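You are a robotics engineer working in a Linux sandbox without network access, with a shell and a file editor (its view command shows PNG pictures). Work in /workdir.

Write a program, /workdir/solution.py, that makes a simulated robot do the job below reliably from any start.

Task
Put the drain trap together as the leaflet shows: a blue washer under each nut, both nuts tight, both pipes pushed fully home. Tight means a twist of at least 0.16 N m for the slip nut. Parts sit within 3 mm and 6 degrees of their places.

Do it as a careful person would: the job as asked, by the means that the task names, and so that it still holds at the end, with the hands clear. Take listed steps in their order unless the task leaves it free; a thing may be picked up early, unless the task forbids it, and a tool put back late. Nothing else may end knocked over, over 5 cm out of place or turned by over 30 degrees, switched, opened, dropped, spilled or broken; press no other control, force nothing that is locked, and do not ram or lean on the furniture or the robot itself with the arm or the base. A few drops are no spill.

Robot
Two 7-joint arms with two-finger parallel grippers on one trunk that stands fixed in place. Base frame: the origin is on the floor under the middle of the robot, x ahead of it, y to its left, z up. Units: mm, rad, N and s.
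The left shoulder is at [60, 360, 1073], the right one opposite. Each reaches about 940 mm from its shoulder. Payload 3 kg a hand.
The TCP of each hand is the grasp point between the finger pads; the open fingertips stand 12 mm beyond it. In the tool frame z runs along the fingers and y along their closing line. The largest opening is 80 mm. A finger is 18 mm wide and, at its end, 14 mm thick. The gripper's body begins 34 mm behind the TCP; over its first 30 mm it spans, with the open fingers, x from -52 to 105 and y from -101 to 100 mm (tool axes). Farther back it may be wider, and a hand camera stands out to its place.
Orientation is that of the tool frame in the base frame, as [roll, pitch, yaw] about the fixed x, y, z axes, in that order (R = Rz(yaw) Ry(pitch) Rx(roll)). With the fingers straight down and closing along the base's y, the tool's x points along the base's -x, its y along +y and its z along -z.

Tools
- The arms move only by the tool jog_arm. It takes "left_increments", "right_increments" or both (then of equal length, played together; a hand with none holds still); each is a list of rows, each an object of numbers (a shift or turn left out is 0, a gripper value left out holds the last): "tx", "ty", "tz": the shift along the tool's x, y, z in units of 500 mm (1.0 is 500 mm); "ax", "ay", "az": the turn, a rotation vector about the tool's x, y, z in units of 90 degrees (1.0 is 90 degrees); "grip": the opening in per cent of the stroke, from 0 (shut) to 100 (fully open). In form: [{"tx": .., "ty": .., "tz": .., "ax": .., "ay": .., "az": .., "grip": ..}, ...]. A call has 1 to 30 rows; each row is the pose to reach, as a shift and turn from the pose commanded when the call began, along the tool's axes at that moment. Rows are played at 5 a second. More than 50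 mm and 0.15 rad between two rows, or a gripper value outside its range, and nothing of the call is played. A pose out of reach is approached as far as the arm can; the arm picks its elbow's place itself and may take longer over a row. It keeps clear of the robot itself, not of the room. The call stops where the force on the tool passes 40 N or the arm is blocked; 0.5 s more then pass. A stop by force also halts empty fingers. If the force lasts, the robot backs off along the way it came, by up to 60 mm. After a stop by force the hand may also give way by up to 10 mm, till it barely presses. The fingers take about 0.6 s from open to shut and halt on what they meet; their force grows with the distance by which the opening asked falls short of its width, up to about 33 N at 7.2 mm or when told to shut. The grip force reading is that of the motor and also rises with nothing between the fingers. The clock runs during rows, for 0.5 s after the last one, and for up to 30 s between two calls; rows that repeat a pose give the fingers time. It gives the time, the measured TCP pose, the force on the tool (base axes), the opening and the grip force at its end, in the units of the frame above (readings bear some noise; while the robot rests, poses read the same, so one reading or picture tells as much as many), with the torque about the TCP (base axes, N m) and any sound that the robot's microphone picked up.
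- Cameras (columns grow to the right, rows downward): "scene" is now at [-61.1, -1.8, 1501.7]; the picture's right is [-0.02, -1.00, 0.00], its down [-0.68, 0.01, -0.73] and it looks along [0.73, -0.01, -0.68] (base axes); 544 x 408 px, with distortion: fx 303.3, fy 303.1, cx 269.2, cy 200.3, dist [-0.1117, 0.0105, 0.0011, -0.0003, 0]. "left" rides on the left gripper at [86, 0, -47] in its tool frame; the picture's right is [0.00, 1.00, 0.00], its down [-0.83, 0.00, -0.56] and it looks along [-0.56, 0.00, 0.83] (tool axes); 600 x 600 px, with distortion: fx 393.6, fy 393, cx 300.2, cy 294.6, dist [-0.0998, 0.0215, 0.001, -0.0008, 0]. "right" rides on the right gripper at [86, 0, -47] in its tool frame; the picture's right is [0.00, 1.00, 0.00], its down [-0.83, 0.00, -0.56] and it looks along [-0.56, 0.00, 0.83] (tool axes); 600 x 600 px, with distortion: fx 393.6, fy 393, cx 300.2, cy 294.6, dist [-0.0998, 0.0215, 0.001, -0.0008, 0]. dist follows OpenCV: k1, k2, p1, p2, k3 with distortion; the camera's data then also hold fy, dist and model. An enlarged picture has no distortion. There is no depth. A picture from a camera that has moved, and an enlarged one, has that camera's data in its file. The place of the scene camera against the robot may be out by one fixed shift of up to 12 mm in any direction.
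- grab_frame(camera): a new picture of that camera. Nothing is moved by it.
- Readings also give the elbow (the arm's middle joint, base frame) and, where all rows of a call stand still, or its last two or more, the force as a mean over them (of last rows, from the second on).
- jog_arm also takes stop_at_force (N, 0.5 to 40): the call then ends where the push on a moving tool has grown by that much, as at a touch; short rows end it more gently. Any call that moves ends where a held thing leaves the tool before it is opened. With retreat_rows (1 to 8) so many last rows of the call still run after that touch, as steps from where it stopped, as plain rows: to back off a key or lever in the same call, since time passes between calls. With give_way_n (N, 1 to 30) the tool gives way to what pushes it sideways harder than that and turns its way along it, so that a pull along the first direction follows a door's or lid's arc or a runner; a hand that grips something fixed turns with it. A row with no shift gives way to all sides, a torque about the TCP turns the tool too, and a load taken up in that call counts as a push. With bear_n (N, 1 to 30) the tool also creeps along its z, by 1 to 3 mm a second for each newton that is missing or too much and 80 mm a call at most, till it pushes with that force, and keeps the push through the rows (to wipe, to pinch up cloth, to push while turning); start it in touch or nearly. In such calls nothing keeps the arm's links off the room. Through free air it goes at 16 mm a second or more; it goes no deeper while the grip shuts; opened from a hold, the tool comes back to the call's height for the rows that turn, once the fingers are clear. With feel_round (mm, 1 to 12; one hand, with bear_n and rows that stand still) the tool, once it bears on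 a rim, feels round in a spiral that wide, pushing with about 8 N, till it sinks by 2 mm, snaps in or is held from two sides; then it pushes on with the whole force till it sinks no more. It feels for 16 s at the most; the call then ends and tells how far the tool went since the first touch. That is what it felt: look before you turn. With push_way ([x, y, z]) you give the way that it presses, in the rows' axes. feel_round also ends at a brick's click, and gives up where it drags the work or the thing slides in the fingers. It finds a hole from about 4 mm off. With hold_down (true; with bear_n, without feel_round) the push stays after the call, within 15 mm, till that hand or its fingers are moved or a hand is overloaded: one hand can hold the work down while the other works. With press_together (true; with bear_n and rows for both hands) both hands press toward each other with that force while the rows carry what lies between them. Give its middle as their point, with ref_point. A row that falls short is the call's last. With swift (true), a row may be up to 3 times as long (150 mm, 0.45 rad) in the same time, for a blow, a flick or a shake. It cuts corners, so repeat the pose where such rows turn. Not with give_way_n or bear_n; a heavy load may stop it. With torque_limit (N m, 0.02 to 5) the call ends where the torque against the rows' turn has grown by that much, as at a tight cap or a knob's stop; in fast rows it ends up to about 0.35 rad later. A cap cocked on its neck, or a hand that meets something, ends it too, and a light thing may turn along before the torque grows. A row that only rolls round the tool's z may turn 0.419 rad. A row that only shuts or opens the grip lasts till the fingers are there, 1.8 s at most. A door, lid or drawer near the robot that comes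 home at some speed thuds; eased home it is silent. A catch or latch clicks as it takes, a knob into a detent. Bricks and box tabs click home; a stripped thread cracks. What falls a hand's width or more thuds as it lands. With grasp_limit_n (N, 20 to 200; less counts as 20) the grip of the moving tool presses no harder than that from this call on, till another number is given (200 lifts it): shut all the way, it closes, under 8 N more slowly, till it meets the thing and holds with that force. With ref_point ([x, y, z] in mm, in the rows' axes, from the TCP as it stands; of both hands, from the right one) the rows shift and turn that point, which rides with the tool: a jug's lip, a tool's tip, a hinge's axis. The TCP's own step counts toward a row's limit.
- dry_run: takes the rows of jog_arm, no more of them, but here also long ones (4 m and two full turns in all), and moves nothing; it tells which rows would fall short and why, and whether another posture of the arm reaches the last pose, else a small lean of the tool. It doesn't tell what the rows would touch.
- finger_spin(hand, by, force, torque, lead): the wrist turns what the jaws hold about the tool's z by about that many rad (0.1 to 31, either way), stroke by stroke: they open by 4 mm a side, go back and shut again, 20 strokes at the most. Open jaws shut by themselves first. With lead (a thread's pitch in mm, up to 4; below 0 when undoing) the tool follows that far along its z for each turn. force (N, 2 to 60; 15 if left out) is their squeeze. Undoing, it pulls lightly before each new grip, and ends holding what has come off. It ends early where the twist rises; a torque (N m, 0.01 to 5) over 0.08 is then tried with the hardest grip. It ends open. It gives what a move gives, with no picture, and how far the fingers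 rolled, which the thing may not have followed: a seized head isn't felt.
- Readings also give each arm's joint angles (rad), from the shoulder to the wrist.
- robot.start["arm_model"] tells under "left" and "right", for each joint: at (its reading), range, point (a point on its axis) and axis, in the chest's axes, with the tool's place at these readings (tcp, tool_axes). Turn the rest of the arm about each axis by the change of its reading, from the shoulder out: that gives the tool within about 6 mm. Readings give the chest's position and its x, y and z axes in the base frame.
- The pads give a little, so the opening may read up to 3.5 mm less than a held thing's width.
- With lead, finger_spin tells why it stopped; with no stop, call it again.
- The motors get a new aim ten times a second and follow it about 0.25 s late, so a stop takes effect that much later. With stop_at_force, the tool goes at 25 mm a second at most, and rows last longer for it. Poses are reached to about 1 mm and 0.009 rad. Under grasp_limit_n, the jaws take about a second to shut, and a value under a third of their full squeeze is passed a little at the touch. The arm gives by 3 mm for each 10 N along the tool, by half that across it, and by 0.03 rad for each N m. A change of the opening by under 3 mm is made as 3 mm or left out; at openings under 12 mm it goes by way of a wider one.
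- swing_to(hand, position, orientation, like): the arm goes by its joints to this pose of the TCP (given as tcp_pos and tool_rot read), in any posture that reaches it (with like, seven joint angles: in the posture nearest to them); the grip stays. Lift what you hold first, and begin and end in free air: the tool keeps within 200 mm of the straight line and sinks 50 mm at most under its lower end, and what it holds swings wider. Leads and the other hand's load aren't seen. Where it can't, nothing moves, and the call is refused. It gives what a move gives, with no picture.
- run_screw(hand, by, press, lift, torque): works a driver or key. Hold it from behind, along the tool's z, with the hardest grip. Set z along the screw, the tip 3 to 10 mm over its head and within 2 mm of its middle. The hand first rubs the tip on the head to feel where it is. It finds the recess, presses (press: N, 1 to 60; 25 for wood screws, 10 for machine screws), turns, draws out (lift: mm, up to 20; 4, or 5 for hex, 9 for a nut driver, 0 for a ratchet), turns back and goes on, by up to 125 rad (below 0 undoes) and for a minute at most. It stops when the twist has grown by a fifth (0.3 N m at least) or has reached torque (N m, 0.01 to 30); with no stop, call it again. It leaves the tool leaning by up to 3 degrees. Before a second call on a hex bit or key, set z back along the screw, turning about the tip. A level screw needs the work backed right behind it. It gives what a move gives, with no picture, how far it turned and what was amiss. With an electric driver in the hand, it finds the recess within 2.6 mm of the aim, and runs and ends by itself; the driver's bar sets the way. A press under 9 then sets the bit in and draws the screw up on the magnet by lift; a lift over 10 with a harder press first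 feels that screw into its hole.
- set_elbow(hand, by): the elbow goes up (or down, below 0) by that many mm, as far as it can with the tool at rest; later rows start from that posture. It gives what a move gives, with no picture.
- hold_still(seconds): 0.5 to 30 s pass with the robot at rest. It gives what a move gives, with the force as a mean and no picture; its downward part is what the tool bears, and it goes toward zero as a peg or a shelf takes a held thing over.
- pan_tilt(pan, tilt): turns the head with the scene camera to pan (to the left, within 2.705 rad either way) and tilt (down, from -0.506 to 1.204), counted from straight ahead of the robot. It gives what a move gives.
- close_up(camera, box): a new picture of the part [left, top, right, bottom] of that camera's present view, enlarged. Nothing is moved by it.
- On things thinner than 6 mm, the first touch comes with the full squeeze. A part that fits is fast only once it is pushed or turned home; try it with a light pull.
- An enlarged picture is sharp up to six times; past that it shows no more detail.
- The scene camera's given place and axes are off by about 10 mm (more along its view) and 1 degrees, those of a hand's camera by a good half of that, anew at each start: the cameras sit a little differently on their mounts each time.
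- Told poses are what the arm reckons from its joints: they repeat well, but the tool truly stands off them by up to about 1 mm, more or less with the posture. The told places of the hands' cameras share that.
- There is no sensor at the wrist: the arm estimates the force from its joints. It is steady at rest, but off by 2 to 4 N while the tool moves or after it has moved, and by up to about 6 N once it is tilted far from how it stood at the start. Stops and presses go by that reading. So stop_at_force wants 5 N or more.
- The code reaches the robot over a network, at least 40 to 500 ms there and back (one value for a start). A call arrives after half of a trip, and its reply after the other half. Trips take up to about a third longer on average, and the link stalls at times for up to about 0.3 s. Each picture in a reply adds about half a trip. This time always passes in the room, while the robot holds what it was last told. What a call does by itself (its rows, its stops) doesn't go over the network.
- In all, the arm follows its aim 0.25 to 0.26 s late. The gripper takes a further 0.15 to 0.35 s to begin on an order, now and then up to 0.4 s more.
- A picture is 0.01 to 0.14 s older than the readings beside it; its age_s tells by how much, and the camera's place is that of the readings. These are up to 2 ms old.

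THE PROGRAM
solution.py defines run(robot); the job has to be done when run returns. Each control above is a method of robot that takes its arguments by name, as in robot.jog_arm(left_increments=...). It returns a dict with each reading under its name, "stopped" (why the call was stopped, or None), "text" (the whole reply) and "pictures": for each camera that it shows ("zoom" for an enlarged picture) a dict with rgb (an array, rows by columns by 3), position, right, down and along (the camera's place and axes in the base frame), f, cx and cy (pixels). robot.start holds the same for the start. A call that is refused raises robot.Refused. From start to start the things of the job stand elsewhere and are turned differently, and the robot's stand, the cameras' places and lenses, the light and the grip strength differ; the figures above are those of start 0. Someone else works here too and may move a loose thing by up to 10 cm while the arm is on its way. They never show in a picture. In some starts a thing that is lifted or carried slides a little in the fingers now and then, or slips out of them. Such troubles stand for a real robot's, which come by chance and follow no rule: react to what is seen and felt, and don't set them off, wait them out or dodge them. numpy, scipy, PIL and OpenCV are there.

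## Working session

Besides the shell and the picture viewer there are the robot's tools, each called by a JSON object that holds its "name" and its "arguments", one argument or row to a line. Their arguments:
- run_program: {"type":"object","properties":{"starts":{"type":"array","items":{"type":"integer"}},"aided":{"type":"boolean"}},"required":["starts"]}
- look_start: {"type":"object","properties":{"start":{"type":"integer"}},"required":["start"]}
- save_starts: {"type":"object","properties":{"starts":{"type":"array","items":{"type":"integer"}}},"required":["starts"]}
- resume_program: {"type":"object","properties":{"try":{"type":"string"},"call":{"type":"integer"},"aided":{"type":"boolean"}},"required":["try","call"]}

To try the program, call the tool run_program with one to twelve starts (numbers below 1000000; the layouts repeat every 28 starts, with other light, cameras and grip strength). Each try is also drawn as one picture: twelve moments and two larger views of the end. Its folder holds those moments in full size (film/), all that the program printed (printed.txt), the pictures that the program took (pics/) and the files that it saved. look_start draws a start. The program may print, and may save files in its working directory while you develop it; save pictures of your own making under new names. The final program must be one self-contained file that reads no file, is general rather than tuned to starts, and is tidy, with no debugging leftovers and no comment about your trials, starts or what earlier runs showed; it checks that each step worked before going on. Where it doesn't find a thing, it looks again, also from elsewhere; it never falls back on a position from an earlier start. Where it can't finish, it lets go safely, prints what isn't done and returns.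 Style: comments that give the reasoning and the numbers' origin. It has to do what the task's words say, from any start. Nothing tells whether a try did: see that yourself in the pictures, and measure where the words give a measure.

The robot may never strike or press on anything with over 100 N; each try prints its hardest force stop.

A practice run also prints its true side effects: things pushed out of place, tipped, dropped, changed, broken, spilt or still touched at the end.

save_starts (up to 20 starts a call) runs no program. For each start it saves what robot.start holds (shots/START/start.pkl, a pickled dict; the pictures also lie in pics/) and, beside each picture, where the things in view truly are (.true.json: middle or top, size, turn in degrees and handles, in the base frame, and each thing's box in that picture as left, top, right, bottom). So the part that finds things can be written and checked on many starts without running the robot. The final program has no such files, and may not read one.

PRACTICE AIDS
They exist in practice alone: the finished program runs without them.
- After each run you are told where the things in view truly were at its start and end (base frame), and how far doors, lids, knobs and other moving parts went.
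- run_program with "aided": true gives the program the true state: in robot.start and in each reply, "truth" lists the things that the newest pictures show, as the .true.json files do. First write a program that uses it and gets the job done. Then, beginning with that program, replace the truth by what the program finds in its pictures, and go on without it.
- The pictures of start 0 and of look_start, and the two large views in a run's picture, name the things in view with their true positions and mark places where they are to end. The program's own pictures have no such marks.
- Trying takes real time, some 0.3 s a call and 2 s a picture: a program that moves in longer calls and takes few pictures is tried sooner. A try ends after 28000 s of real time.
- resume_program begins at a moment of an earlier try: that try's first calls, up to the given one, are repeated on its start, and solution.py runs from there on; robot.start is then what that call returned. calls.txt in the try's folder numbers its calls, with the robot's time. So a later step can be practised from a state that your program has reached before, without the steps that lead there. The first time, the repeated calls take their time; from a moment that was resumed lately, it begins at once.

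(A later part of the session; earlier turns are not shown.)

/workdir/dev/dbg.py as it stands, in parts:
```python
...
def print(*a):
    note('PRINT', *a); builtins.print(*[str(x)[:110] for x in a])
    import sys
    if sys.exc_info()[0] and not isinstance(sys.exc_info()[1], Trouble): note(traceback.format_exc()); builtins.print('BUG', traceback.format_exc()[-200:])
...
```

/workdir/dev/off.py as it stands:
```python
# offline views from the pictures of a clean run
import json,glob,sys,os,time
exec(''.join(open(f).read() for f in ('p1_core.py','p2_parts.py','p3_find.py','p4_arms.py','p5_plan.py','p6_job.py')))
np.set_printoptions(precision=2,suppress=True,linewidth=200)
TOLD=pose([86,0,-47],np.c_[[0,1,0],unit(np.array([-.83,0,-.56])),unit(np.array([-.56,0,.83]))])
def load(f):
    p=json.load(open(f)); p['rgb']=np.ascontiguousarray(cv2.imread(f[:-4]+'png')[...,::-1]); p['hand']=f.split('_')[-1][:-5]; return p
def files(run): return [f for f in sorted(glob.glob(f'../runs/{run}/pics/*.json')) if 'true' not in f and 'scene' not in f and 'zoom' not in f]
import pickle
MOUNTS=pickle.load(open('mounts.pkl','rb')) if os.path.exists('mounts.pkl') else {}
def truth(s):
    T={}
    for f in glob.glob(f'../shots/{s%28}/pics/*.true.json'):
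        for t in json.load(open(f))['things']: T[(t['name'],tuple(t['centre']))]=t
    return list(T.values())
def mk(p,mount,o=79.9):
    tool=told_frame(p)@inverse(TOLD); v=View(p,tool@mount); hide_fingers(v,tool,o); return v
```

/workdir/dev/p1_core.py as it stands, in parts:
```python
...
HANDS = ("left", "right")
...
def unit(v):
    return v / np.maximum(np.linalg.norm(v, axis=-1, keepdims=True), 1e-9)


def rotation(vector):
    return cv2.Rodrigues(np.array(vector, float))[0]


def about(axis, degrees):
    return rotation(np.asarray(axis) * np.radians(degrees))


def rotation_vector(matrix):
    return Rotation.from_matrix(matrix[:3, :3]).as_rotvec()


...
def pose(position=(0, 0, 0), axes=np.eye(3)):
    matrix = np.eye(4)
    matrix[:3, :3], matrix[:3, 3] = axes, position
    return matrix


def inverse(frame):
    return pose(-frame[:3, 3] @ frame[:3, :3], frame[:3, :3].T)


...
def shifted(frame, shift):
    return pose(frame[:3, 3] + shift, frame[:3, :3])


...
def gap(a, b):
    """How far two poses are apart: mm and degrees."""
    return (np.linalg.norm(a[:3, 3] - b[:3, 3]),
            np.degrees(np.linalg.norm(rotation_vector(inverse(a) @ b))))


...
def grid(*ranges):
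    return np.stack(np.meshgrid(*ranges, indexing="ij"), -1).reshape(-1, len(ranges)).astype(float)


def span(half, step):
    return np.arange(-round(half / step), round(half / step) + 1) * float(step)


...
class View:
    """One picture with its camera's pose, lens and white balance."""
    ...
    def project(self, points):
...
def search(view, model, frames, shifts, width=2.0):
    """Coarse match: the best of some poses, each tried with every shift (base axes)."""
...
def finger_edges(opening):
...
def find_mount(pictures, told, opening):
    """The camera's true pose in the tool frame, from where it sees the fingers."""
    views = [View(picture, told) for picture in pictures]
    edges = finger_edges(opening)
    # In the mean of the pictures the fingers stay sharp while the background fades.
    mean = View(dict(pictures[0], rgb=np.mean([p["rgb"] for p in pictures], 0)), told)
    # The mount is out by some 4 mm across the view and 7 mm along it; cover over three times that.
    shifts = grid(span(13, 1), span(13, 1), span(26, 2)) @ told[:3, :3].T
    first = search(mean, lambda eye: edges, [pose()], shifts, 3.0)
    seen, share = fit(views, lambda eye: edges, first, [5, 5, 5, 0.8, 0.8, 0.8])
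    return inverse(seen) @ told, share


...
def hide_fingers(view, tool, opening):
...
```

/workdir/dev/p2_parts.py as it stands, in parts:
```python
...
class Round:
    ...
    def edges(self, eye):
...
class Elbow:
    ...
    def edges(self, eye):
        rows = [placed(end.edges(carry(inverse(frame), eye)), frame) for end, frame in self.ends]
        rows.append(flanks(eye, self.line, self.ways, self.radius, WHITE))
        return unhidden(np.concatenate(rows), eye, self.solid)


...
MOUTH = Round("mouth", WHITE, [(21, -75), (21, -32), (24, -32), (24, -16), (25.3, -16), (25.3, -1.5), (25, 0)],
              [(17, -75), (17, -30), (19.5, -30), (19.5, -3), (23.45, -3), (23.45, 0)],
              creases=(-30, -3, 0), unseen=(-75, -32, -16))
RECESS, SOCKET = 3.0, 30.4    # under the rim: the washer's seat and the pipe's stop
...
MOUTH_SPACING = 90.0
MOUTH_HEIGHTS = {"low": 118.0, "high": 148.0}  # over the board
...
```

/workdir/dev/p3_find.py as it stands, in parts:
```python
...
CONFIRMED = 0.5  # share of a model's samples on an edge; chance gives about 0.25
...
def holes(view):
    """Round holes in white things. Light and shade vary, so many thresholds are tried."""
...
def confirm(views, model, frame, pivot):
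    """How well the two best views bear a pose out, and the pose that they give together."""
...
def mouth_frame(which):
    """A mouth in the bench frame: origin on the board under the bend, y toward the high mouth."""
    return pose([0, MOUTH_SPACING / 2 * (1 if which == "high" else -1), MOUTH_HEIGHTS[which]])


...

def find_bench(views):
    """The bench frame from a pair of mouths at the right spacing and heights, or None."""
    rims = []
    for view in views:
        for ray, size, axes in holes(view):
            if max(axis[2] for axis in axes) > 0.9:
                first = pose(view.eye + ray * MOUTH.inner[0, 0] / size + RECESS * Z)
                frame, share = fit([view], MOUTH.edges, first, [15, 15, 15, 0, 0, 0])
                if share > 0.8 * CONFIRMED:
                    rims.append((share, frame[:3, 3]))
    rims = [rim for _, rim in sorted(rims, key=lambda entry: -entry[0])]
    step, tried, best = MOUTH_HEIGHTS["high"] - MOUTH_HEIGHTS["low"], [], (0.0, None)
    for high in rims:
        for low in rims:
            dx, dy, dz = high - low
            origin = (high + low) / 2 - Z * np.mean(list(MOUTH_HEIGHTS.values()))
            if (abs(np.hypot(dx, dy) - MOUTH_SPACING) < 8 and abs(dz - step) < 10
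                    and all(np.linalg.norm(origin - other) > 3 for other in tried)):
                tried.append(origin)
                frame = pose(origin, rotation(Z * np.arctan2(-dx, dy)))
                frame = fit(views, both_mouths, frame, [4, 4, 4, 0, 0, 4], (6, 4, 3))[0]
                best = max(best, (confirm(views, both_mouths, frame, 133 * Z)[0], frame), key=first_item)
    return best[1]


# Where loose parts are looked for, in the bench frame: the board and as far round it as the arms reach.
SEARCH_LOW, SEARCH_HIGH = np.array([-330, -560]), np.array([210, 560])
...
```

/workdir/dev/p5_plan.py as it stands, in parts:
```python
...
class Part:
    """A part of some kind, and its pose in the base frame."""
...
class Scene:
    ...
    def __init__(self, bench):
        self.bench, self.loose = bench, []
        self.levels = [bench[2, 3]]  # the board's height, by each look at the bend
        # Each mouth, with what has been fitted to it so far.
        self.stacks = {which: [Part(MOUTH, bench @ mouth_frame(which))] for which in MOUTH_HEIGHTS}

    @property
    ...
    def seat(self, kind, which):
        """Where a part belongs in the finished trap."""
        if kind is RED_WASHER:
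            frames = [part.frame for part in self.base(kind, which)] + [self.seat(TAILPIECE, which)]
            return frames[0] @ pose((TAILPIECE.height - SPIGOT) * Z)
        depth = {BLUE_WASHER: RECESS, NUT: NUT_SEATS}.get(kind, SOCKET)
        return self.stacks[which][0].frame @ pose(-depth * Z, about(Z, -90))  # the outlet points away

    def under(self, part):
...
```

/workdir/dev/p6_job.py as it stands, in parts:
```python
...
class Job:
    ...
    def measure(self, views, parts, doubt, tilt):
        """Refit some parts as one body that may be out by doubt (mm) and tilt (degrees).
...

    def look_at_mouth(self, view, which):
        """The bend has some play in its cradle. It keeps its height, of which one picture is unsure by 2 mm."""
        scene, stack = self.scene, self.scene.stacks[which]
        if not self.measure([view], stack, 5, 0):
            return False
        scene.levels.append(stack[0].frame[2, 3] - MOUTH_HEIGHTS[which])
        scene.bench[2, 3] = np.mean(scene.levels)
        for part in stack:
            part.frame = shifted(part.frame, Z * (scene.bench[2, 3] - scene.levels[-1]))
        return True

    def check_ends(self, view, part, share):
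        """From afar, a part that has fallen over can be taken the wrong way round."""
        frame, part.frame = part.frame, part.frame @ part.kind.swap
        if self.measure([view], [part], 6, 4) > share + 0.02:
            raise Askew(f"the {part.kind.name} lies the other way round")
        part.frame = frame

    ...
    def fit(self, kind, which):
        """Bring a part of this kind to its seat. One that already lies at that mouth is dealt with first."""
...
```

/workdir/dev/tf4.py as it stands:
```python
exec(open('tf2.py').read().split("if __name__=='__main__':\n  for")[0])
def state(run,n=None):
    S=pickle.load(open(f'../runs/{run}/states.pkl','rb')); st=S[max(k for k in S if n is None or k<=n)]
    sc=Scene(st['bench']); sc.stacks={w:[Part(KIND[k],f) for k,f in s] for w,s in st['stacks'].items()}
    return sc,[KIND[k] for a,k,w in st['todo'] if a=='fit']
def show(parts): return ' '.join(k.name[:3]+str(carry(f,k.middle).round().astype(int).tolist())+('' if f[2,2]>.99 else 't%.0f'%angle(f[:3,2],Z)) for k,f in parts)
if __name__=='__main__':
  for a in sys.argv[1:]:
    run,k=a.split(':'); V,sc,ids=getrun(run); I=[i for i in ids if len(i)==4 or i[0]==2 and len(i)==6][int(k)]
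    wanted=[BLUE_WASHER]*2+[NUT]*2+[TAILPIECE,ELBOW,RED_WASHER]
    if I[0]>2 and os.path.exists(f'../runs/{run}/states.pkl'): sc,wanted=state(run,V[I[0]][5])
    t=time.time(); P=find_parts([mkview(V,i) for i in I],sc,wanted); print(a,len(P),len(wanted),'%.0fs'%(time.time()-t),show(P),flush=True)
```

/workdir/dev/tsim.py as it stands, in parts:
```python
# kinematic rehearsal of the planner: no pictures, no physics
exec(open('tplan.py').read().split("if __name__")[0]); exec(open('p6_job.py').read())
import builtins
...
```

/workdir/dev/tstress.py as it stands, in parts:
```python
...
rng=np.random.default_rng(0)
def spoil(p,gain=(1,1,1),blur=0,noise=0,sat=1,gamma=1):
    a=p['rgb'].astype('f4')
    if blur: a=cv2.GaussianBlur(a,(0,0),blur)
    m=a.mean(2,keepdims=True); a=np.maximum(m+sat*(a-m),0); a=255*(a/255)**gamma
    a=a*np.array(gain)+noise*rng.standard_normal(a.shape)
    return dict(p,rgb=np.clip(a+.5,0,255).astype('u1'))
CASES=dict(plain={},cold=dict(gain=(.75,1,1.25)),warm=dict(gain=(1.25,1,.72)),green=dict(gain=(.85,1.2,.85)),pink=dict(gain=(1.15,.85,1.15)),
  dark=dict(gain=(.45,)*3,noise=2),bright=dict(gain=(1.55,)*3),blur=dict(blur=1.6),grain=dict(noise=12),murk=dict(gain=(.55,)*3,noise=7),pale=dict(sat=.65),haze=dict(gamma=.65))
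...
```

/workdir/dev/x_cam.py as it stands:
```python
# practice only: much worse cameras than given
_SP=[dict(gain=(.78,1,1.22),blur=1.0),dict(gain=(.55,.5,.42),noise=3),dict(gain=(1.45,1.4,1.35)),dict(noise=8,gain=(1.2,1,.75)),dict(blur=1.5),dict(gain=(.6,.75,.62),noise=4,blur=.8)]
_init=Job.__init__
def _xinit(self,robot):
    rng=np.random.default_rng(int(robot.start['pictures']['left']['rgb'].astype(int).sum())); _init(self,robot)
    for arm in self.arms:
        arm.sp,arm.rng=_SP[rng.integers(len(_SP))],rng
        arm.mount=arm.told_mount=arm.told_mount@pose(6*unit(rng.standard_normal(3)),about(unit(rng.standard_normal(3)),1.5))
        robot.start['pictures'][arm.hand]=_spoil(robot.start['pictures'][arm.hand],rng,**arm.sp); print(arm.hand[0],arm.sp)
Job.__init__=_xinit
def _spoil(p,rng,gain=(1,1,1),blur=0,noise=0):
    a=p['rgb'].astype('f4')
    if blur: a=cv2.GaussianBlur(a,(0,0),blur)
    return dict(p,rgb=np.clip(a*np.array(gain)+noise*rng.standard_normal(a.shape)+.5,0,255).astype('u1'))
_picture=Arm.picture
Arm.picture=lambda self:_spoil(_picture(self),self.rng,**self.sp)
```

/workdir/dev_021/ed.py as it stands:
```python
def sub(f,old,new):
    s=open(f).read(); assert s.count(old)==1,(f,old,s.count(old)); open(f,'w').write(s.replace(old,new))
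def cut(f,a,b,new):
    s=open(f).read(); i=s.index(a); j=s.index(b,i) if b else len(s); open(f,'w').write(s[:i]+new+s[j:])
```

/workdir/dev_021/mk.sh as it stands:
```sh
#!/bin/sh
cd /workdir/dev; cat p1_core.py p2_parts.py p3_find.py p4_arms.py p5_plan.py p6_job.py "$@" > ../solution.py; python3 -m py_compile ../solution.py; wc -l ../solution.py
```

```bash
cd /workdir/dev; grep -n "^bench" ../runs/042_*/log.txt; grep -n "trap bend" ../runs/042_start119/log.txt | head; grep -n "mouth" ../runs/042_start119/log.txt | cut -c1-170 | head -30; for f in ../runs/03*/log.txt; do grep -h "^bench" $f | tail -1; done | sed 's/.*array(\[//' | awk '{print $NF}' | tr -d '])' | sort -n | tr '\n' ' '
```

```text
../runs/042_start114/log.txt:20:bench [2, 3, 4, 5] (array([792.54,  65.92, 758.19]), array([0.  , 0.  , 0.04]))
../runs/042_start118/log.txt:20:bench [2, 3, 4, 5] (array([793.16, -85.07, 757.75]), array([0.  , 0.  , 0.07]))
../runs/042_start119/log.txt:20:bench [2, 3, 4, 5] (array([794.79,  64.55, 756.99]), array([0.  , 0.  , 4.24]))
../runs/042_start122/log.txt:20:bench [2, 3, 4, 5] (array([792.88,  12.65, 757.89]), array([ 0.  ,  0.  , -0.11]))
../runs/042_start128/log.txt:20:bench [2, 3, 4, 5] (array([793.77, -85.03, 757.05]), array([ 0.  ,  0.  , -0.02]))
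../runs/042_start132/log.txt:20:bench [2, 3, 4, 5] (array([792.17, -86.22, 757.14]), array([ 0.  ,  0.  , -0.16]))
../runs/042_start133/log.txt:19:bench [2, 3, 4, 5] (array([791.88,  14.71, 757.97]), array([0.  , 0.  , 0.05]))
../runs/042_start136/log.txt:21:bench [2, 3, 4, 5] (array([793.02, 113.4 , 760.4 ]), array([0.  , 0.  , 0.16]))
12:      TRUE trap bend [793.0, 65.0, 832.0] yaw -90.0 tilt 0 [758.0, 906.0]
162:      TRUE trap bend [793.0, 65.0, 833.0] yaw -90.0 tilt 0 [758.0, 907.0]
209:      TRUE trap bend [794.0, 65.0, 833.0] yaw -90.0 tilt 0 [758.0, 907.0]
221:      TRUE trap bend [792.0, 65.0, 832.0] yaw -90.0 tilt 0 [758.0, 906.0]
276:      TRUE trap bend [793.0, 64.0, 832.0] yaw -91.0 tilt 0 [757.0, 907.0]
284:      TRUE trap bend [793.0, 64.0, 832.0] yaw -90.0 tilt 1 [757.0, 907.0]
296:      TRUE trap bend [793.0, 65.0, 832.0] yaw -90.0 tilt 1 [757.0, 907.0]
46:    fit 4 view 11 mouth [792.44  19.28 875.43] d [-5.67 -0.4   0.44] axis [0. 0.] yaw 4.2 share 0.86
51:    fit 7 view 12 mouth [792.32  19.35 875.35] d [-0.12  0.07  0.14] axis [0. 0.] yaw 4.2 share 0.78
80:    fit 15 view 18 mouth [792.95 109.76 905.63] d [1.49 0.33 0.64] axis [0. 0.] yaw 4.2 share 0.87
85:    fit 17 view 19 mouth [792.83 109.8  905.56] d [-0.13  0.04  0.22] axis [0. 0.] yaw 4.2 share 0.83
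114:    fit 25 view 25 mouth+blue_washer [791.64  18.83 875.41] d [-0.68 -0.52  0.16] axis [0. 0.] yaw 4.2 share 0.68
118:    fit 27 view 26 mouth+blue_washer [791.75  18.97 875.76] d [0.11 0.14 0.36] axis [0. 0.] yaw 4.2 share 0.62
136:    fit 30 view 29 mouth+blue_washer+slip_nut [793.02  20.35 876.87] d [1.27 1.38 1.42] axis [0. 0.] yaw 4.2 share 0.78
138:    fit 31 view 30 mouth+blue_washer+slip_nut [792.85  19.82 877.07] d [-0.17 -0.54  1.44] axis [0. 0.] yaw 4.2 share 0.83
242:    fit 37 view 35 mouth+blue_washer [792.43 108.89 904.7 ] d [-0.4  -0.9  -0.69] axis [0. 0.] yaw 4.2 share 0.69
246:    fit 39 view 36 mouth+blue_washer [792.18 109.39 905.13] d [-0.25  0.5  -0.55] axis [0. 0.] yaw 4.2 share 0.66
262:    fit 42 view 39 mouth+blue_washer+slip_nut [791.81 108.82 905.66] d [-0.37 -0.57  0.03] axis [0. 0.] yaw 4.2 share 0.69
264:    fit 43 view 40 mouth+blue_washer+slip_nut [791.92 108.69 905.37] d [ 0.1  -0.13 -0.26] axis [0. 0.] yaw 4.2 share 0.63
342:    fit 49 view 45 mouth+blue_washer+slip_nut [792.8  109.35 906.24] d [0.89 0.66 0.63] axis [0. 0.] yaw 4.2 share 0.64
346:    fit 51 view 46 mouth+blue_washer+slip_nut [792.75 109.56 906.03] d [-0.05  0.21  0.38] axis [0. 0.] yaw 4.2 share 0.62
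375:    fit 58 view 52 mouth+blue_washer+slip_nut [793.94  20.97 877.1 ] d [1.09 1.15 1.31] axis [0. 0.] yaw 4.2 share 0.62
380:    fit 60 view 53 mouth+blue_washer+slip_nut [793.89  20.54 877.4 ] d [-0.04 -0.43  1.63] axis [0. 0.] yaw 4.2 share 0.62
396:PRINT the outlet elbow does not sit right at the low mouth
410:    fit 67 view 59 mouth+blue_washer+slip_nut [794.14  21.05 877.26] d [0.25 0.51 1.4 ] axis [0. 0.] yaw 4.2 share 0.64
415:    fit 69 view 60 mouth+blue_washer+slip_nut [793.91  20.52 877.3 ] d [-0.24 -0.53  1.36] axis [0. 0.] yaw 4.2 share 0.57
-0.05 -0.01 0.01 0.03 0.03 0.04 0.04 0.05 0.06 0.06 0.06 0.06 0.06 0.08 0.08 0.1 0.1 0.11 0.11 0.13 0.16 0.16 0.19 0.2 0.22 0.29 0.35 0.36 
```

```bash
cd /workdir/dev; export OMP_NUM_THREADS=1; cat treg.py; cat ed.py; cat > tm1.py <<'E'
exec(open('off.py').read())
V,F=pickle.load(open('../runs/042_start122/dbg.pkl','rb'))
def pic(i):
    p=dict(V[i][1]); p['rgb']=np.ascontiguousarray(cv2.imdecode(p['jpg'],1)[...,::-1]); return p
ids=[i for i in range(2,6) if V[i][0]=='right']; told=V[ids[0]][4]; true=MOUNTS[122][1]['right'][0]
seen=told@inverse(true); print('needed shift',seen[:3,3]@told[:3,:3],np.degrees(rotation_vector(seen)))
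t=time.time(); m,s=find_mount([pic(i) for i in ids],told,80); print(gap(m,true),s,time.time()-t)
t=time.time(); m,s=find_mount([pic(i) for i in ids],pose(m[:3,3],told[:3,:3]),80); print(gap(m,true),s,time.time()-t)
E
python3 tm1.py
```

```text
# the recorded re-surveys again, against what they gave then
exec(open('tf4.py').read().split("if __name__=='__main__':\n  for a")[0])
_cv=convincing
def convincing(views,scene,part,score):
    ok=_cv(views,scene,part,score)
    if part.kind not in PIPES.values() and scene.over_floor(part.middle)>CRADLE_HEIGHT:
        m=outline([part],scene.fitted); each=np.array([fit([v],m,part.frame,[2,2,2,1,1,1],(4,2.5,1.5),part.kind.middle)[1] for v in views])
        print('   CAND',run,I[0],part.kind.name,part.middle.round(),'t%.0f'%angle(part.frame[:3,2],Z),ok,'score %.2f joint %.2f'%(score,fit(views,m,part.frame,6*[1],(2.5,1.5))[1]),each,'mean %.2f'%each[each>0].mean())
    return ok
for run in sys.argv[1:]:
    try: V,sc,ids=getrun(run)
    except Exception as e: print(run,'unreadable'); continue
    L=open(f'../runs/{run}/log.txt').read(); G={}
    for h in HANDS:
        mine=[v for v in V[2:6] if v[0]==h]; G[h]=find_gains([dict(v[1],rgb=cv2.imdecode(v[1]['jpg'],1)[...,::-1]) for v in mine],mine[-1][4],79.9)
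    for I in [i for i in ids if len(i)==4 and i[0]>2][:4]:
        sc,wanted=state(run,V[I[0]][5]); views=[mkview(V,i) for i in I]
        for v,i in zip(views,I): v.gains=G[V[i][0]]
        old=[]
        for l in L[L.index('find_parts '+str(I)):].split('\n')[1:9]:
            m=re.match(r'     ([a-z ]+) \[(.*?)\]',l)
            if not m or m[1] not in KIND: break
            old.append((m[1],np.array(list(map(float,m[2].split())))))
        new=[(k.name,carry(f,k.middle)) for k,f in find_parts(views,sc,wanted)]
        d=lambda A,B:[(n,p.round()) for n,p in A if not any(n==m and np.linalg.norm(p-q)<9 for m,q in B)]
        print(run,I[0],len(wanted),len(old),len(new),*(['LOST',d(old,new),'GAINED',d(new,old)] if d(old,new) or d(new,old) else ['same']),flush=True)
def sub(f,old,new):
    s=open(f).read(); assert s.count(old)==1,(f,old,s.count(old)); open(f,'w').write(s.replace(old,new))
def cut(f,a,b,new):
    s=open(f).read(); i=s.index(a); j=s.index(b,i) if b else len(s); open(f,'w').write(s[:i]+new+s[j:])
needed shift [  0.87 -16.37 -16.37] [-1.49  0.14  0.76]
(np.float64(49.53467370026315), np.float64(1.6650852506119678)) 0.24503311258278146 0.5878589153289795
(np.float64(64.44170503166097), np.float64(2.2001928998767353)) 0.22697368421052633 0.39447689056396484
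```

```bash
cd /workdir/dev; export OMP_NUM_THREADS=1; cp p1_core.py p1_042.bak; cp p3_find.py p3_042.bak; cp p5_plan.py p5_042.bak; cp p6_job.py p6_042.bak; python3 - <<'E'
from ed import *
sub('p1_core.py','''    # The mount is out by some 4 mm across the view and 7 mm along it; cover over three times that.
    shifts = grid(span(13, 1), span(13, 1), span(26, 2)) @ told[:3, :3].T
    first = search(mean, lambda eye: edges, [pose()], shifts, 3.0)
''','''    # The mount is out by some 4 mm across the view and 7 mm along it; cover five times that.
    along, across = [pose(far * told[:3, 2]) for far in span(34, 2)], grid(span(20, 1), span(20, 1)) @ told[:3, :2].T
    first = search(mean, lambda eye: edges, along, across, 3.0)
''')
cut('p3_find.py','def find_bench(views):','# Where loose parts are looked for','''def bench_under(low, high):
    """The bench frame that goes with the middles of the two mouths' rims."""
    dx, dy, _ = high - low
    return pose((high + low) / 2 - Z * np.mean(list(MOUTH_HEIGHTS.values())), rotation(Z * np.arctan2(-dx, dy)))


def find_bench(views):
    """The bench frame from a pair of mouths at the right spacing and heights, or None."""
    rims = []
    for view in views:
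        for ray, size, axes in holes(view):
            if max(axis[2] for axis in axes) > 0.9:
                first = pose(view.eye + ray * MOUTH.inner[0, 0] / size + RECESS * Z)
                frame, share = fit([view], MOUTH.edges, first, [15, 15, 15, 0, 0, 0])
                if share > 0.8 * CONFIRMED and all(np.linalg.norm(frame[:3, 3] - rim) > 2 for rim in rims):
                    rims.append(frame[:3, 3])
    step, best = MOUTH_HEIGHTS["high"] - MOUTH_HEIGHTS["low"], (0.0, None)
    for low, high in itertools.permutations(rims, 2):
        dx, dy, dz = high - low
        if abs(np.hypot(dx, dy) - MOUTH_SPACING) < 8 and abs(dz - step) < 10:
            frame, share = fit(views, both_mouths, bench_under(low, high), [4, 4, 4, 0, 0, 4], (6, 4, 3))
            if share > best[0] and confirm(views, both_mouths, frame, 133 * Z)[0]:
                best = share, frame
    return best[1]


''')
sub('p5_plan.py','''        self.levels = [bench[2, 3]]  # the board's height, by each look at the bend
        # Each mouth, with what has been fitted to it so far.
        self.stacks = {which: [Part(MOUTH, bench @ mouth_frame(which))] for which in MOUTH_HEIGHTS}
''','''        # Each mouth, with what has been fitted to it so far, and all the places where its rim was seen.
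        self.stacks = {which: [Part(MOUTH, bench @ mouth_frame(which))] for which in MOUTH_HEIGHTS}
        self.sightings = {which: [stack[0].frame[:3, 3]] for which, stack in self.stacks.items()}

    def sighted(self, which):
        """Refine the bench frame by a new measure of a mouth.

        The bend has some play in its cradle, but keeps its height, of which one picture is unsure by 2 mm.
        """
        rim = self.stacks[which][0].frame[:3, 3]
        self.sightings[which].append(rim)
        self.bench = bench_under(*(np.median(rims, 0) for rims in self.sightings.values()))
        self.bench[2, 3] = np.mean([seen[2] - MOUTH_HEIGHTS[mouth] for mouth in self.stacks
                                    for seen in self.sightings[mouth]])
        for part in self.stacks[which]:
            part.frame = shifted(part.frame, Z * (self.bench[2, 3] + MOUTH_HEIGHTS[which] - rim[2]))
''')
sub('p5_plan.py','''        return self.stacks[which][0].frame @ pose(-depth * Z, about(Z, -90))  # the outlet points away
''','''        axes = self.bench[:3, :3] @ about(Z, -90)  # the outlet points away from the high mouth
        return pose(self.stacks[which][0].frame[:3, 3] - depth * Z, axes)
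''')
cut('p6_job.py','    def look_at_mouth(self, view, which):','    def check_ends(','''    def look_at_mouth(self, view, which):
        """Measure a mouth together with what is fitted to it. False if it doesn't look as it should."""
        seen = self.measure([view], self.scene.stacks[which], 5, 0) > 0
        if seen:
            self.scene.sighted(which)
        return seen

''')
E
grep -n "levels" p*.py tsim.py tf4.py dbg.py x_*.py; cat tstress.py; python3 tm1.py
```

```text
p1_core.py:198:    return offset, merit[best] ** 2 > 2.5  # grey levels a pixel: above the smoothed grain
# the first look and survey, offline, on spoiled pictures
exec(open('off.py').read())
NAMES={'slip washer':BLUE_WASHER,'flange washer':RED_WASHER,'slip nut':NUT,'flanged tailpiece':TAILPIECE,'outlet elbow':ELBOW}
rng=np.random.default_rng(0)
def spoil(p,gain=(1,1,1),blur=0,noise=0,sat=1,gamma=1):
    a=p['rgb'].astype('f4')
    if blur: a=cv2.GaussianBlur(a,(0,0),blur)
    m=a.mean(2,keepdims=True); a=np.maximum(m+sat*(a-m),0); a=255*(a/255)**gamma
    a=a*np.array(gain)+noise*rng.standard_normal(a.shape)
    return dict(p,rgb=np.clip(a+.5,0,255).astype('u1'))
CASES=dict(plain={},cold=dict(gain=(.75,1,1.25)),warm=dict(gain=(1.25,1,.72)),green=dict(gain=(.85,1.2,.85)),pink=dict(gain=(1.15,.85,1.15)),
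  dark=dict(gain=(.45,)*3,noise=2),bright=dict(gain=(1.55,)*3),blur=dict(blur=1.6),grain=dict(noise=12),murk=dict(gain=(.55,)*3,noise=7),pale=dict(sat=.65),haze=dict(gamma=.65))
def trial(s,case):
    ps=[spoil(load(f),**CASES[case]) for f in files(MOUNTS[s][0])[:16]]; t0=time.time()
    n=next((i for i,p in enumerate(ps) if p['position'][2]<1090),16); ps=ps[:n]; cal={}; sh=[]
    for h in HANDS:
        mine=[p for p in ps if p['hand']==h][:3]; m,share=find_mount(mine,TOLD,79.9); sh.append(share)
        if share<CONFIRMED: m=TOLD
        cal[h]=m,find_gains(mine,m,79.9)
    V=[]
    for p in ps[2:]: V.append(mk(p,cal[p['hand']][0])); V[-1].gains=cal[p['hand']][1]
    bench=find_bench(V[:4])
    if bench is None: return print(s,case,'NO BENCH',np.array(sh),flush=True)
    sc=Scene(bench); wanted=[k for a,k,_ in STEPS if a=='fit']
    found=find_parts(V[:6],sc,wanted)
    if len(found)<7 and len(V)>6: found=find_parts(V,sc,wanted)
    miss=[t['name'] for t in truth(s) if t['name'] in NAMES and not any(k is NAMES[t['name']] and np.linalg.norm(carry(f,k.middle)-t['centre'])<(22 if k is ELBOW else 7) for k,f in found)]
    print(s,case,np.array(sh),len(V),len(found),'MISS %s'%miss if miss else 'ok','%.0fs'%(time.time()-t0),'err %.1f'%max(min(np.linalg.norm(carry(f,k.middle)-t['centre']) for t in truth(s)) for k,f in found if k is not ELBOW),flush=True)
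    return V,sc
if __name__=='__main__':
    for a in sys.argv[1:]:
        case,ss=a.split(':')
        for s in (eval('sorted(MOUNTS)[%s]'%ss.replace('/',':')) if '/' in ss else map(int,ss.split(','))): trial(s,case)
needed shift [  0.87 -16.37 -16.37] [-1.49  0.14  0.76]
(np.float64(4.844825172530115), np.float64(2.291190232255591)) 0.5407407407407407 1.156615972518921
(np.float64(4.849357274244663), np.float64(2.3384469363743365)) 0.5518518518518518 1.145585536956787
```

```bash
cd /workdir/dev; export OMP_NUM_THREADS=1; cat >> tm1.py <<'E'
views=[View(pic(i),true) for i in ids]; edges=finger_edges(80)
seen,s=fit(views,lambda e:edges,pose(),[5,5,5,.8,.8,.8]); print('at truth',s,gap(seen,pose()))
out=[]
for mm in (m,inverse(seen)@true):
    v=View(pic(ids[0]),mm); im=np.clip(v.rgb*1.6,0,255).astype('u1')[...,::-1].copy()
    for p in v.project(edges[:,0]): cv2.circle(im,tuple(np.round(p).astype(int)),1,(0,0,255),-1)
    out.append(im)
cv2.imwrite('../pics/m.png',np.hstack(out))
E
python3 tm1.py
```

```text
needed shift [  0.87 -16.37 -16.37] [-1.49  0.14  0.76]
(np.float64(4.844825172530115), np.float64(2.291190232255591)) 0.5407407407407407 1.2026700973510742
(np.float64(4.849357274244663), np.float64(2.3384469363743365)) 0.5518518518518518 1.0652275085449219
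at truth 0.8760330578512396 (np.float64(0.08065304388877945), np.float64(0.04307890218245409))
```

View /workdir/pics/m.png

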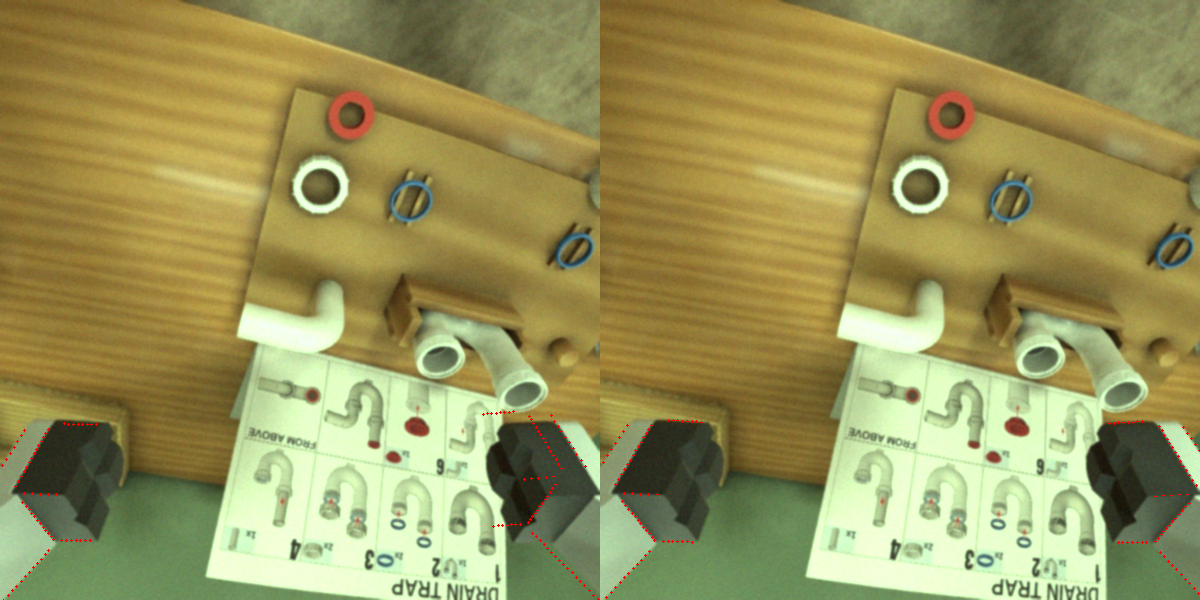

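```bash
cd /workdir/dev; export OMP_NUM_THREADS=1; python3 - <<'E'
from ed import *
cut('p1_core.py','    # The mount is out by some 4 mm','    return inverse(seen) @ told, share','''    # The mount is out by some 4 mm across the view, 7 mm along it and 0.35 degrees; cover five times that.
    across, tries = grid(span(20, 1.25), span(20, 1.25)) @ told[:3, :2].T, []
    for roll in span(1.2, 1.2):
        along = [pose(far * told[:3, 2], about(told[:3, 2], roll)) for far in span(34, 2)]
        first = search(mean, lambda eye: edges, along, across, 5.0)
        tries.append(fit(views, lambda eye: edges, first, [5, 5, 5, 0.8, 0.8, 0.8], (9, 6, 4, 2.5, 1.5)))
    seen, share = max(tries, key=lambda entry: entry[1])
''')
E
cat > tm2.py <<'E'
exec(open('tstress.py').read().split('def trial')[0])
part=int(sys.argv[1]); R=[]
for s in sorted(MOUNTS)[part::2]:
    ps=[load(f) for f in files(MOUNTS[s][0])[:6]]
    for h in HANDS:
        mine=[p for p in ps if p['hand']==h][:3]; true,sh=MOUNTS[s][1][h]; t=time.time()
        m,a=find_mount(mine,TOLD,79.9); t=time.time()-t
        case=list(CASES)[rng.integers(len(CASES))]
        told=TOLD@pose(6*unit(rng.standard_normal(3)),about(unit(rng.standard_normal(3)),1.5))
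        m2,b=find_mount([spoil(p,**CASES[case]) for p in mine],told,79.9)
        R.append([*gap(m,true),a-sh,*gap(m2,true),b,t])
        if R[-1][0]>.5 or R[-1][3]>1.2: print(s,h,case,np.array(R[-1]),flush=True)
R=np.array(R); print(np.median(R,0),R.max(0),R.min(0))
E
python3 tm2.py 0 > o1.txt & python3 tm2.py 1 > o2.txt; wait; cat o1.txt o2.txt; python3 tm1.py
```

```text
[0.09 0.04 0.   0.17 0.09 0.94 2.13] [0.17 0.08 0.01 0.96 0.47 1.   2.52] [ 0.01  0.   -0.    0.03  0.01  0.82  1.62]
71 right bright [0.15 0.08 0.   1.34 1.33 0.69 1.98]
[0.1  0.05 0.   0.19 0.09 0.94 2.09] [0.21 0.1  0.01 1.34 1.33 1.   2.6 ] [ 0.01  0.   -0.    0.02  0.01  0.69  1.6 ]
needed shift [  0.87 -16.37 -16.37] [-1.49  0.14  0.76]
(np.float64(0.21531002123483742), np.float64(0.10618675460280788)) 0.8801652892561983 1.762721300125122
(np.float64(0.2105241958186291), np.float64(0.09907541146108727)) 0.8801652892561983 1.619962215423584
at truth 0.8760330578512396 (np.float64(0.08065304388877945), np.float64(0.04307890218245409))
```

```bash
cd /workdir/dev; export OMP_NUM_THREADS=1; cat > tm3.py <<'E'
exec(open('tstress.py').read().split('def trial')[0])
part=int(sys.argv[1]); R=[]
if part==0:
    V,F=pickle.load(open('../runs/042_start119/dbg.pkl','rb')); views=[]
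    for h,p,tool,o,m,_ in V[2:6]:
        v=View(dict(p,rgb=cv2.imdecode(p['jpg'],1)[...,::-1]),tool@m); hide_fingers(v,tool,o); views.append(v)
    b=find_bench(views); print('119',b[:3,3],np.degrees(rotation_vector(b)))
for s in sorted(MOUNTS)[part::2]:
    ps=[load(f) for f in files(MOUNTS[s][0])[2:6]]; c=[t['centre'] for t in truth(s) if t['name']=='trap bend'][0]
    for case in ('plain',list(CASES)[rng.integers(1,len(CASES))]):
        V=[mk(spoil(p,**CASES[case]),MOUNTS[s][1][p['hand']][0]) for p in ps]; t=time.time(); b=find_bench(V); t=time.time()-t
        if b is None: print(s,case,'none',flush=True); continue
        R.append([b[0,3]-c[0],b[1,3]-c[1],b[2,3]-758,np.degrees(rotation_vector(b))[2],t])
        if max(abs(np.array(R[-1][:3])))>2 or abs(R[-1][3])>.6: print(s,case,np.array(R[-1]),flush=True)
R=np.array(R); print(np.median(R,0),R.max(0),R.min(0))
E
timeout 570 python3 tm3.py 0 > o1.txt & timeout 570 python3 tm3.py 1 > o2.txt; wait; cat o1.txt o2.txt
```

```text
119 [792.07  63.83 756.27] [0.   0.   0.01]
2 plain [ 0.66 -2.39  3.41  0.15  2.34]
2 grain [ 0.66 -2.38  3.4   0.08  2.52]
1 plain [-1.01  0.09  2.63  0.2   2.82]
1 pale [-0.98  0.07  2.61  0.2   3.77]
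5 plain [-0.03 -0.66  2.16  0.09  2.19]
5 blur [-0.1  -0.61  2.54  0.1   2.68]Traceback (most recent call last):
  File "/workdir/dev/tm3.py", line 9, in <module>
    ps=[load(f) for f in files(MOUNTS[s][0])[2:6]]; c=[t['centre'] for t in truth(s) if t['name']=='trap bend'][0]
                                                      ~~~~~~~~~~~~~~~~~~~~~~~~~~~~~~~~~~~~~~~~~~~~~~~~~~~~~~~~~^^^
IndexError: list index out of range
Traceback (most recent call last):
  File "/workdir/dev/tm3.py", line 9, in <module>
    ps=[load(f) for f in files(MOUNTS[s][0])[2:6]]; c=[t['centre'] for t in truth(s) if t['name']=='trap bend'][0]
                                                      ~~~~~~~~~~~~~~~~~~~~~~~~~~~~~~~~~~~~~~~~~~~~~~~~~~~~~~~~~^^^
IndexError: list index out of range
```

```bash
cd /workdir/dev; export OMP_NUM_THREADS=1; python3 - <<'E'
from ed import *
sub('tm3.py',"; c=[t['centre'] for t in truth(s) if t['name']=='trap bend'][0]","")
sub('tm3.py',"b[0,3]-c[0],b[1,3]-c[1]","b[0,3]-793,(b[1,3]-15+25)%50-25")
sub('tm3.py',"[:3])))>2","[:3])))>2.8")
E
timeout 570 python3 tm3.py 0 > o1.txt & timeout 570 python3 tm3.py 1 > o2.txt; wait; cat o1.txt o2.txt
```

```text
119 [792.07  63.83 756.27] [0.   0.   0.01]
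2 plain [ 0.66 -2.39  3.41  0.15  1.8 ]
2 grain [ 0.66 -2.38  3.4   0.08  2.3 ]
4 blur [ 0.53 -1.43  2.94  0.43  2.15]
10 plain [ 2.89 -2.87  0.15  0.04  2.79]
10 blur [ 2.89 -2.84  0.29  0.09  3.09]
18 bright [ 1.24 -0.28  2.8   0.12  3.5 ]
29 plain [ 0.43 -0.38  3.14  0.24  2.46]
29 pale [ 0.44 -0.38  3.13  0.25  2.62]
33 plain [ 2.07 -1.03  2.95  0.07  2.52]
33 pink [ 2.05 -1.05  2.97  0.06  1.68]
64 bright [-0.3  -0.52  2.99  0.25  1.95]
116 plain [ 3.08 -1.72  1.07  0.3   2.34]
116 cold [ 2.92 -1.95  1.26  0.3   2.54]
136 plain [ 0.57 -1.35  4.5   0.25  1.94]
136 bright [ 0.54 -1.37  4.47  0.3   2.12]
[ 0.84 -0.59  1.9   0.14  2.33] [3.08 1.26 4.5  0.43 5.09] [-1.66 -2.87 -0.27 -0.14  1.31]
7 plain [-2.08  1.56 -3.49  0.19  2.97]
7 dark [-2.12  1.59 -3.44  0.18  1.26]
25 plain [-0.62 -1.96  2.91  0.1   3.57]
25 grain [-0.56 -1.94  2.9   0.08  3.31]
42 plain [ 0.75 -0.86  2.96  0.09  2.7 ]
42 cold [ 0.76 -0.85  2.99  0.1   3.04]
44 grain [ 2.81 -1.2   1.61 -0.03  2.29]
63 plain [ 0.24 -2.02  2.95  0.1   1.84]
63 pale [ 0.24 -2.02  2.95  0.1   2.2 ]
65 plain [-0.31 -0.91  3.98 -0.24  2.96]
69 plain [ 0.35 -1.06  3.31  0.19  2.54]
69 cold [ 0.33 -1.13  3.36  0.18  3.65]
103 plain [ 0.38 -0.35  2.82  0.35  2.62]
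103 haze [ 0.41 -0.37  2.86  0.36  2.64]
111 plain [ 0.64 -0.36  2.95  0.14  2.13]
111 warm [ 0.66 -0.34  2.94  0.16  1.93]
123 plain [-0.1  -1.09  2.92  0.06  2.39]
123 cold [-0.12 -1.11  2.95  0.04  2.67]
125 plain [ 0.2  -1.35  2.85  0.14  3.57]
125 pale [ 0.21 -1.36  2.85  0.14  3.4 ]
[ 0.54 -0.49  2.14  0.11  2.69] [2.81 1.59 3.98 0.5  6.38] [-2.12 -2.02 -3.49 -0.24  0.95]
```

```bash
cd /workdir/dev; python3 - <<'E'
from ed import *
sub('p5_plan.py','''        self.bench[2, 3] = np.mean([seen[2] - MOUTH_HEIGHTS[mouth] for mouth in self.stacks
                                    for seen in self.sightings[mouth]])
''','''        levels = [seen[2] - MOUTH_HEIGHTS[mouth] for mouth, rims in self.sightings.items() for seen in rims]
        self.bench[2, 3] = np.mean(levels[1:])  # the first look, which took in both mouths, counts once
''')
E
./mk.sh dbg.py x_cam.py; OMP_NUM_THREADS=1 timeout 300 python3 tsim.py 0 2>&1 | tail -12
```

```text
2095 ../solution.py
0 bry20t5/5 bly-20t5/5 sry0t10/10 sly-10t5/5 tly-10t20/20 ory90t18/15 rly-10t10/10 24s
```

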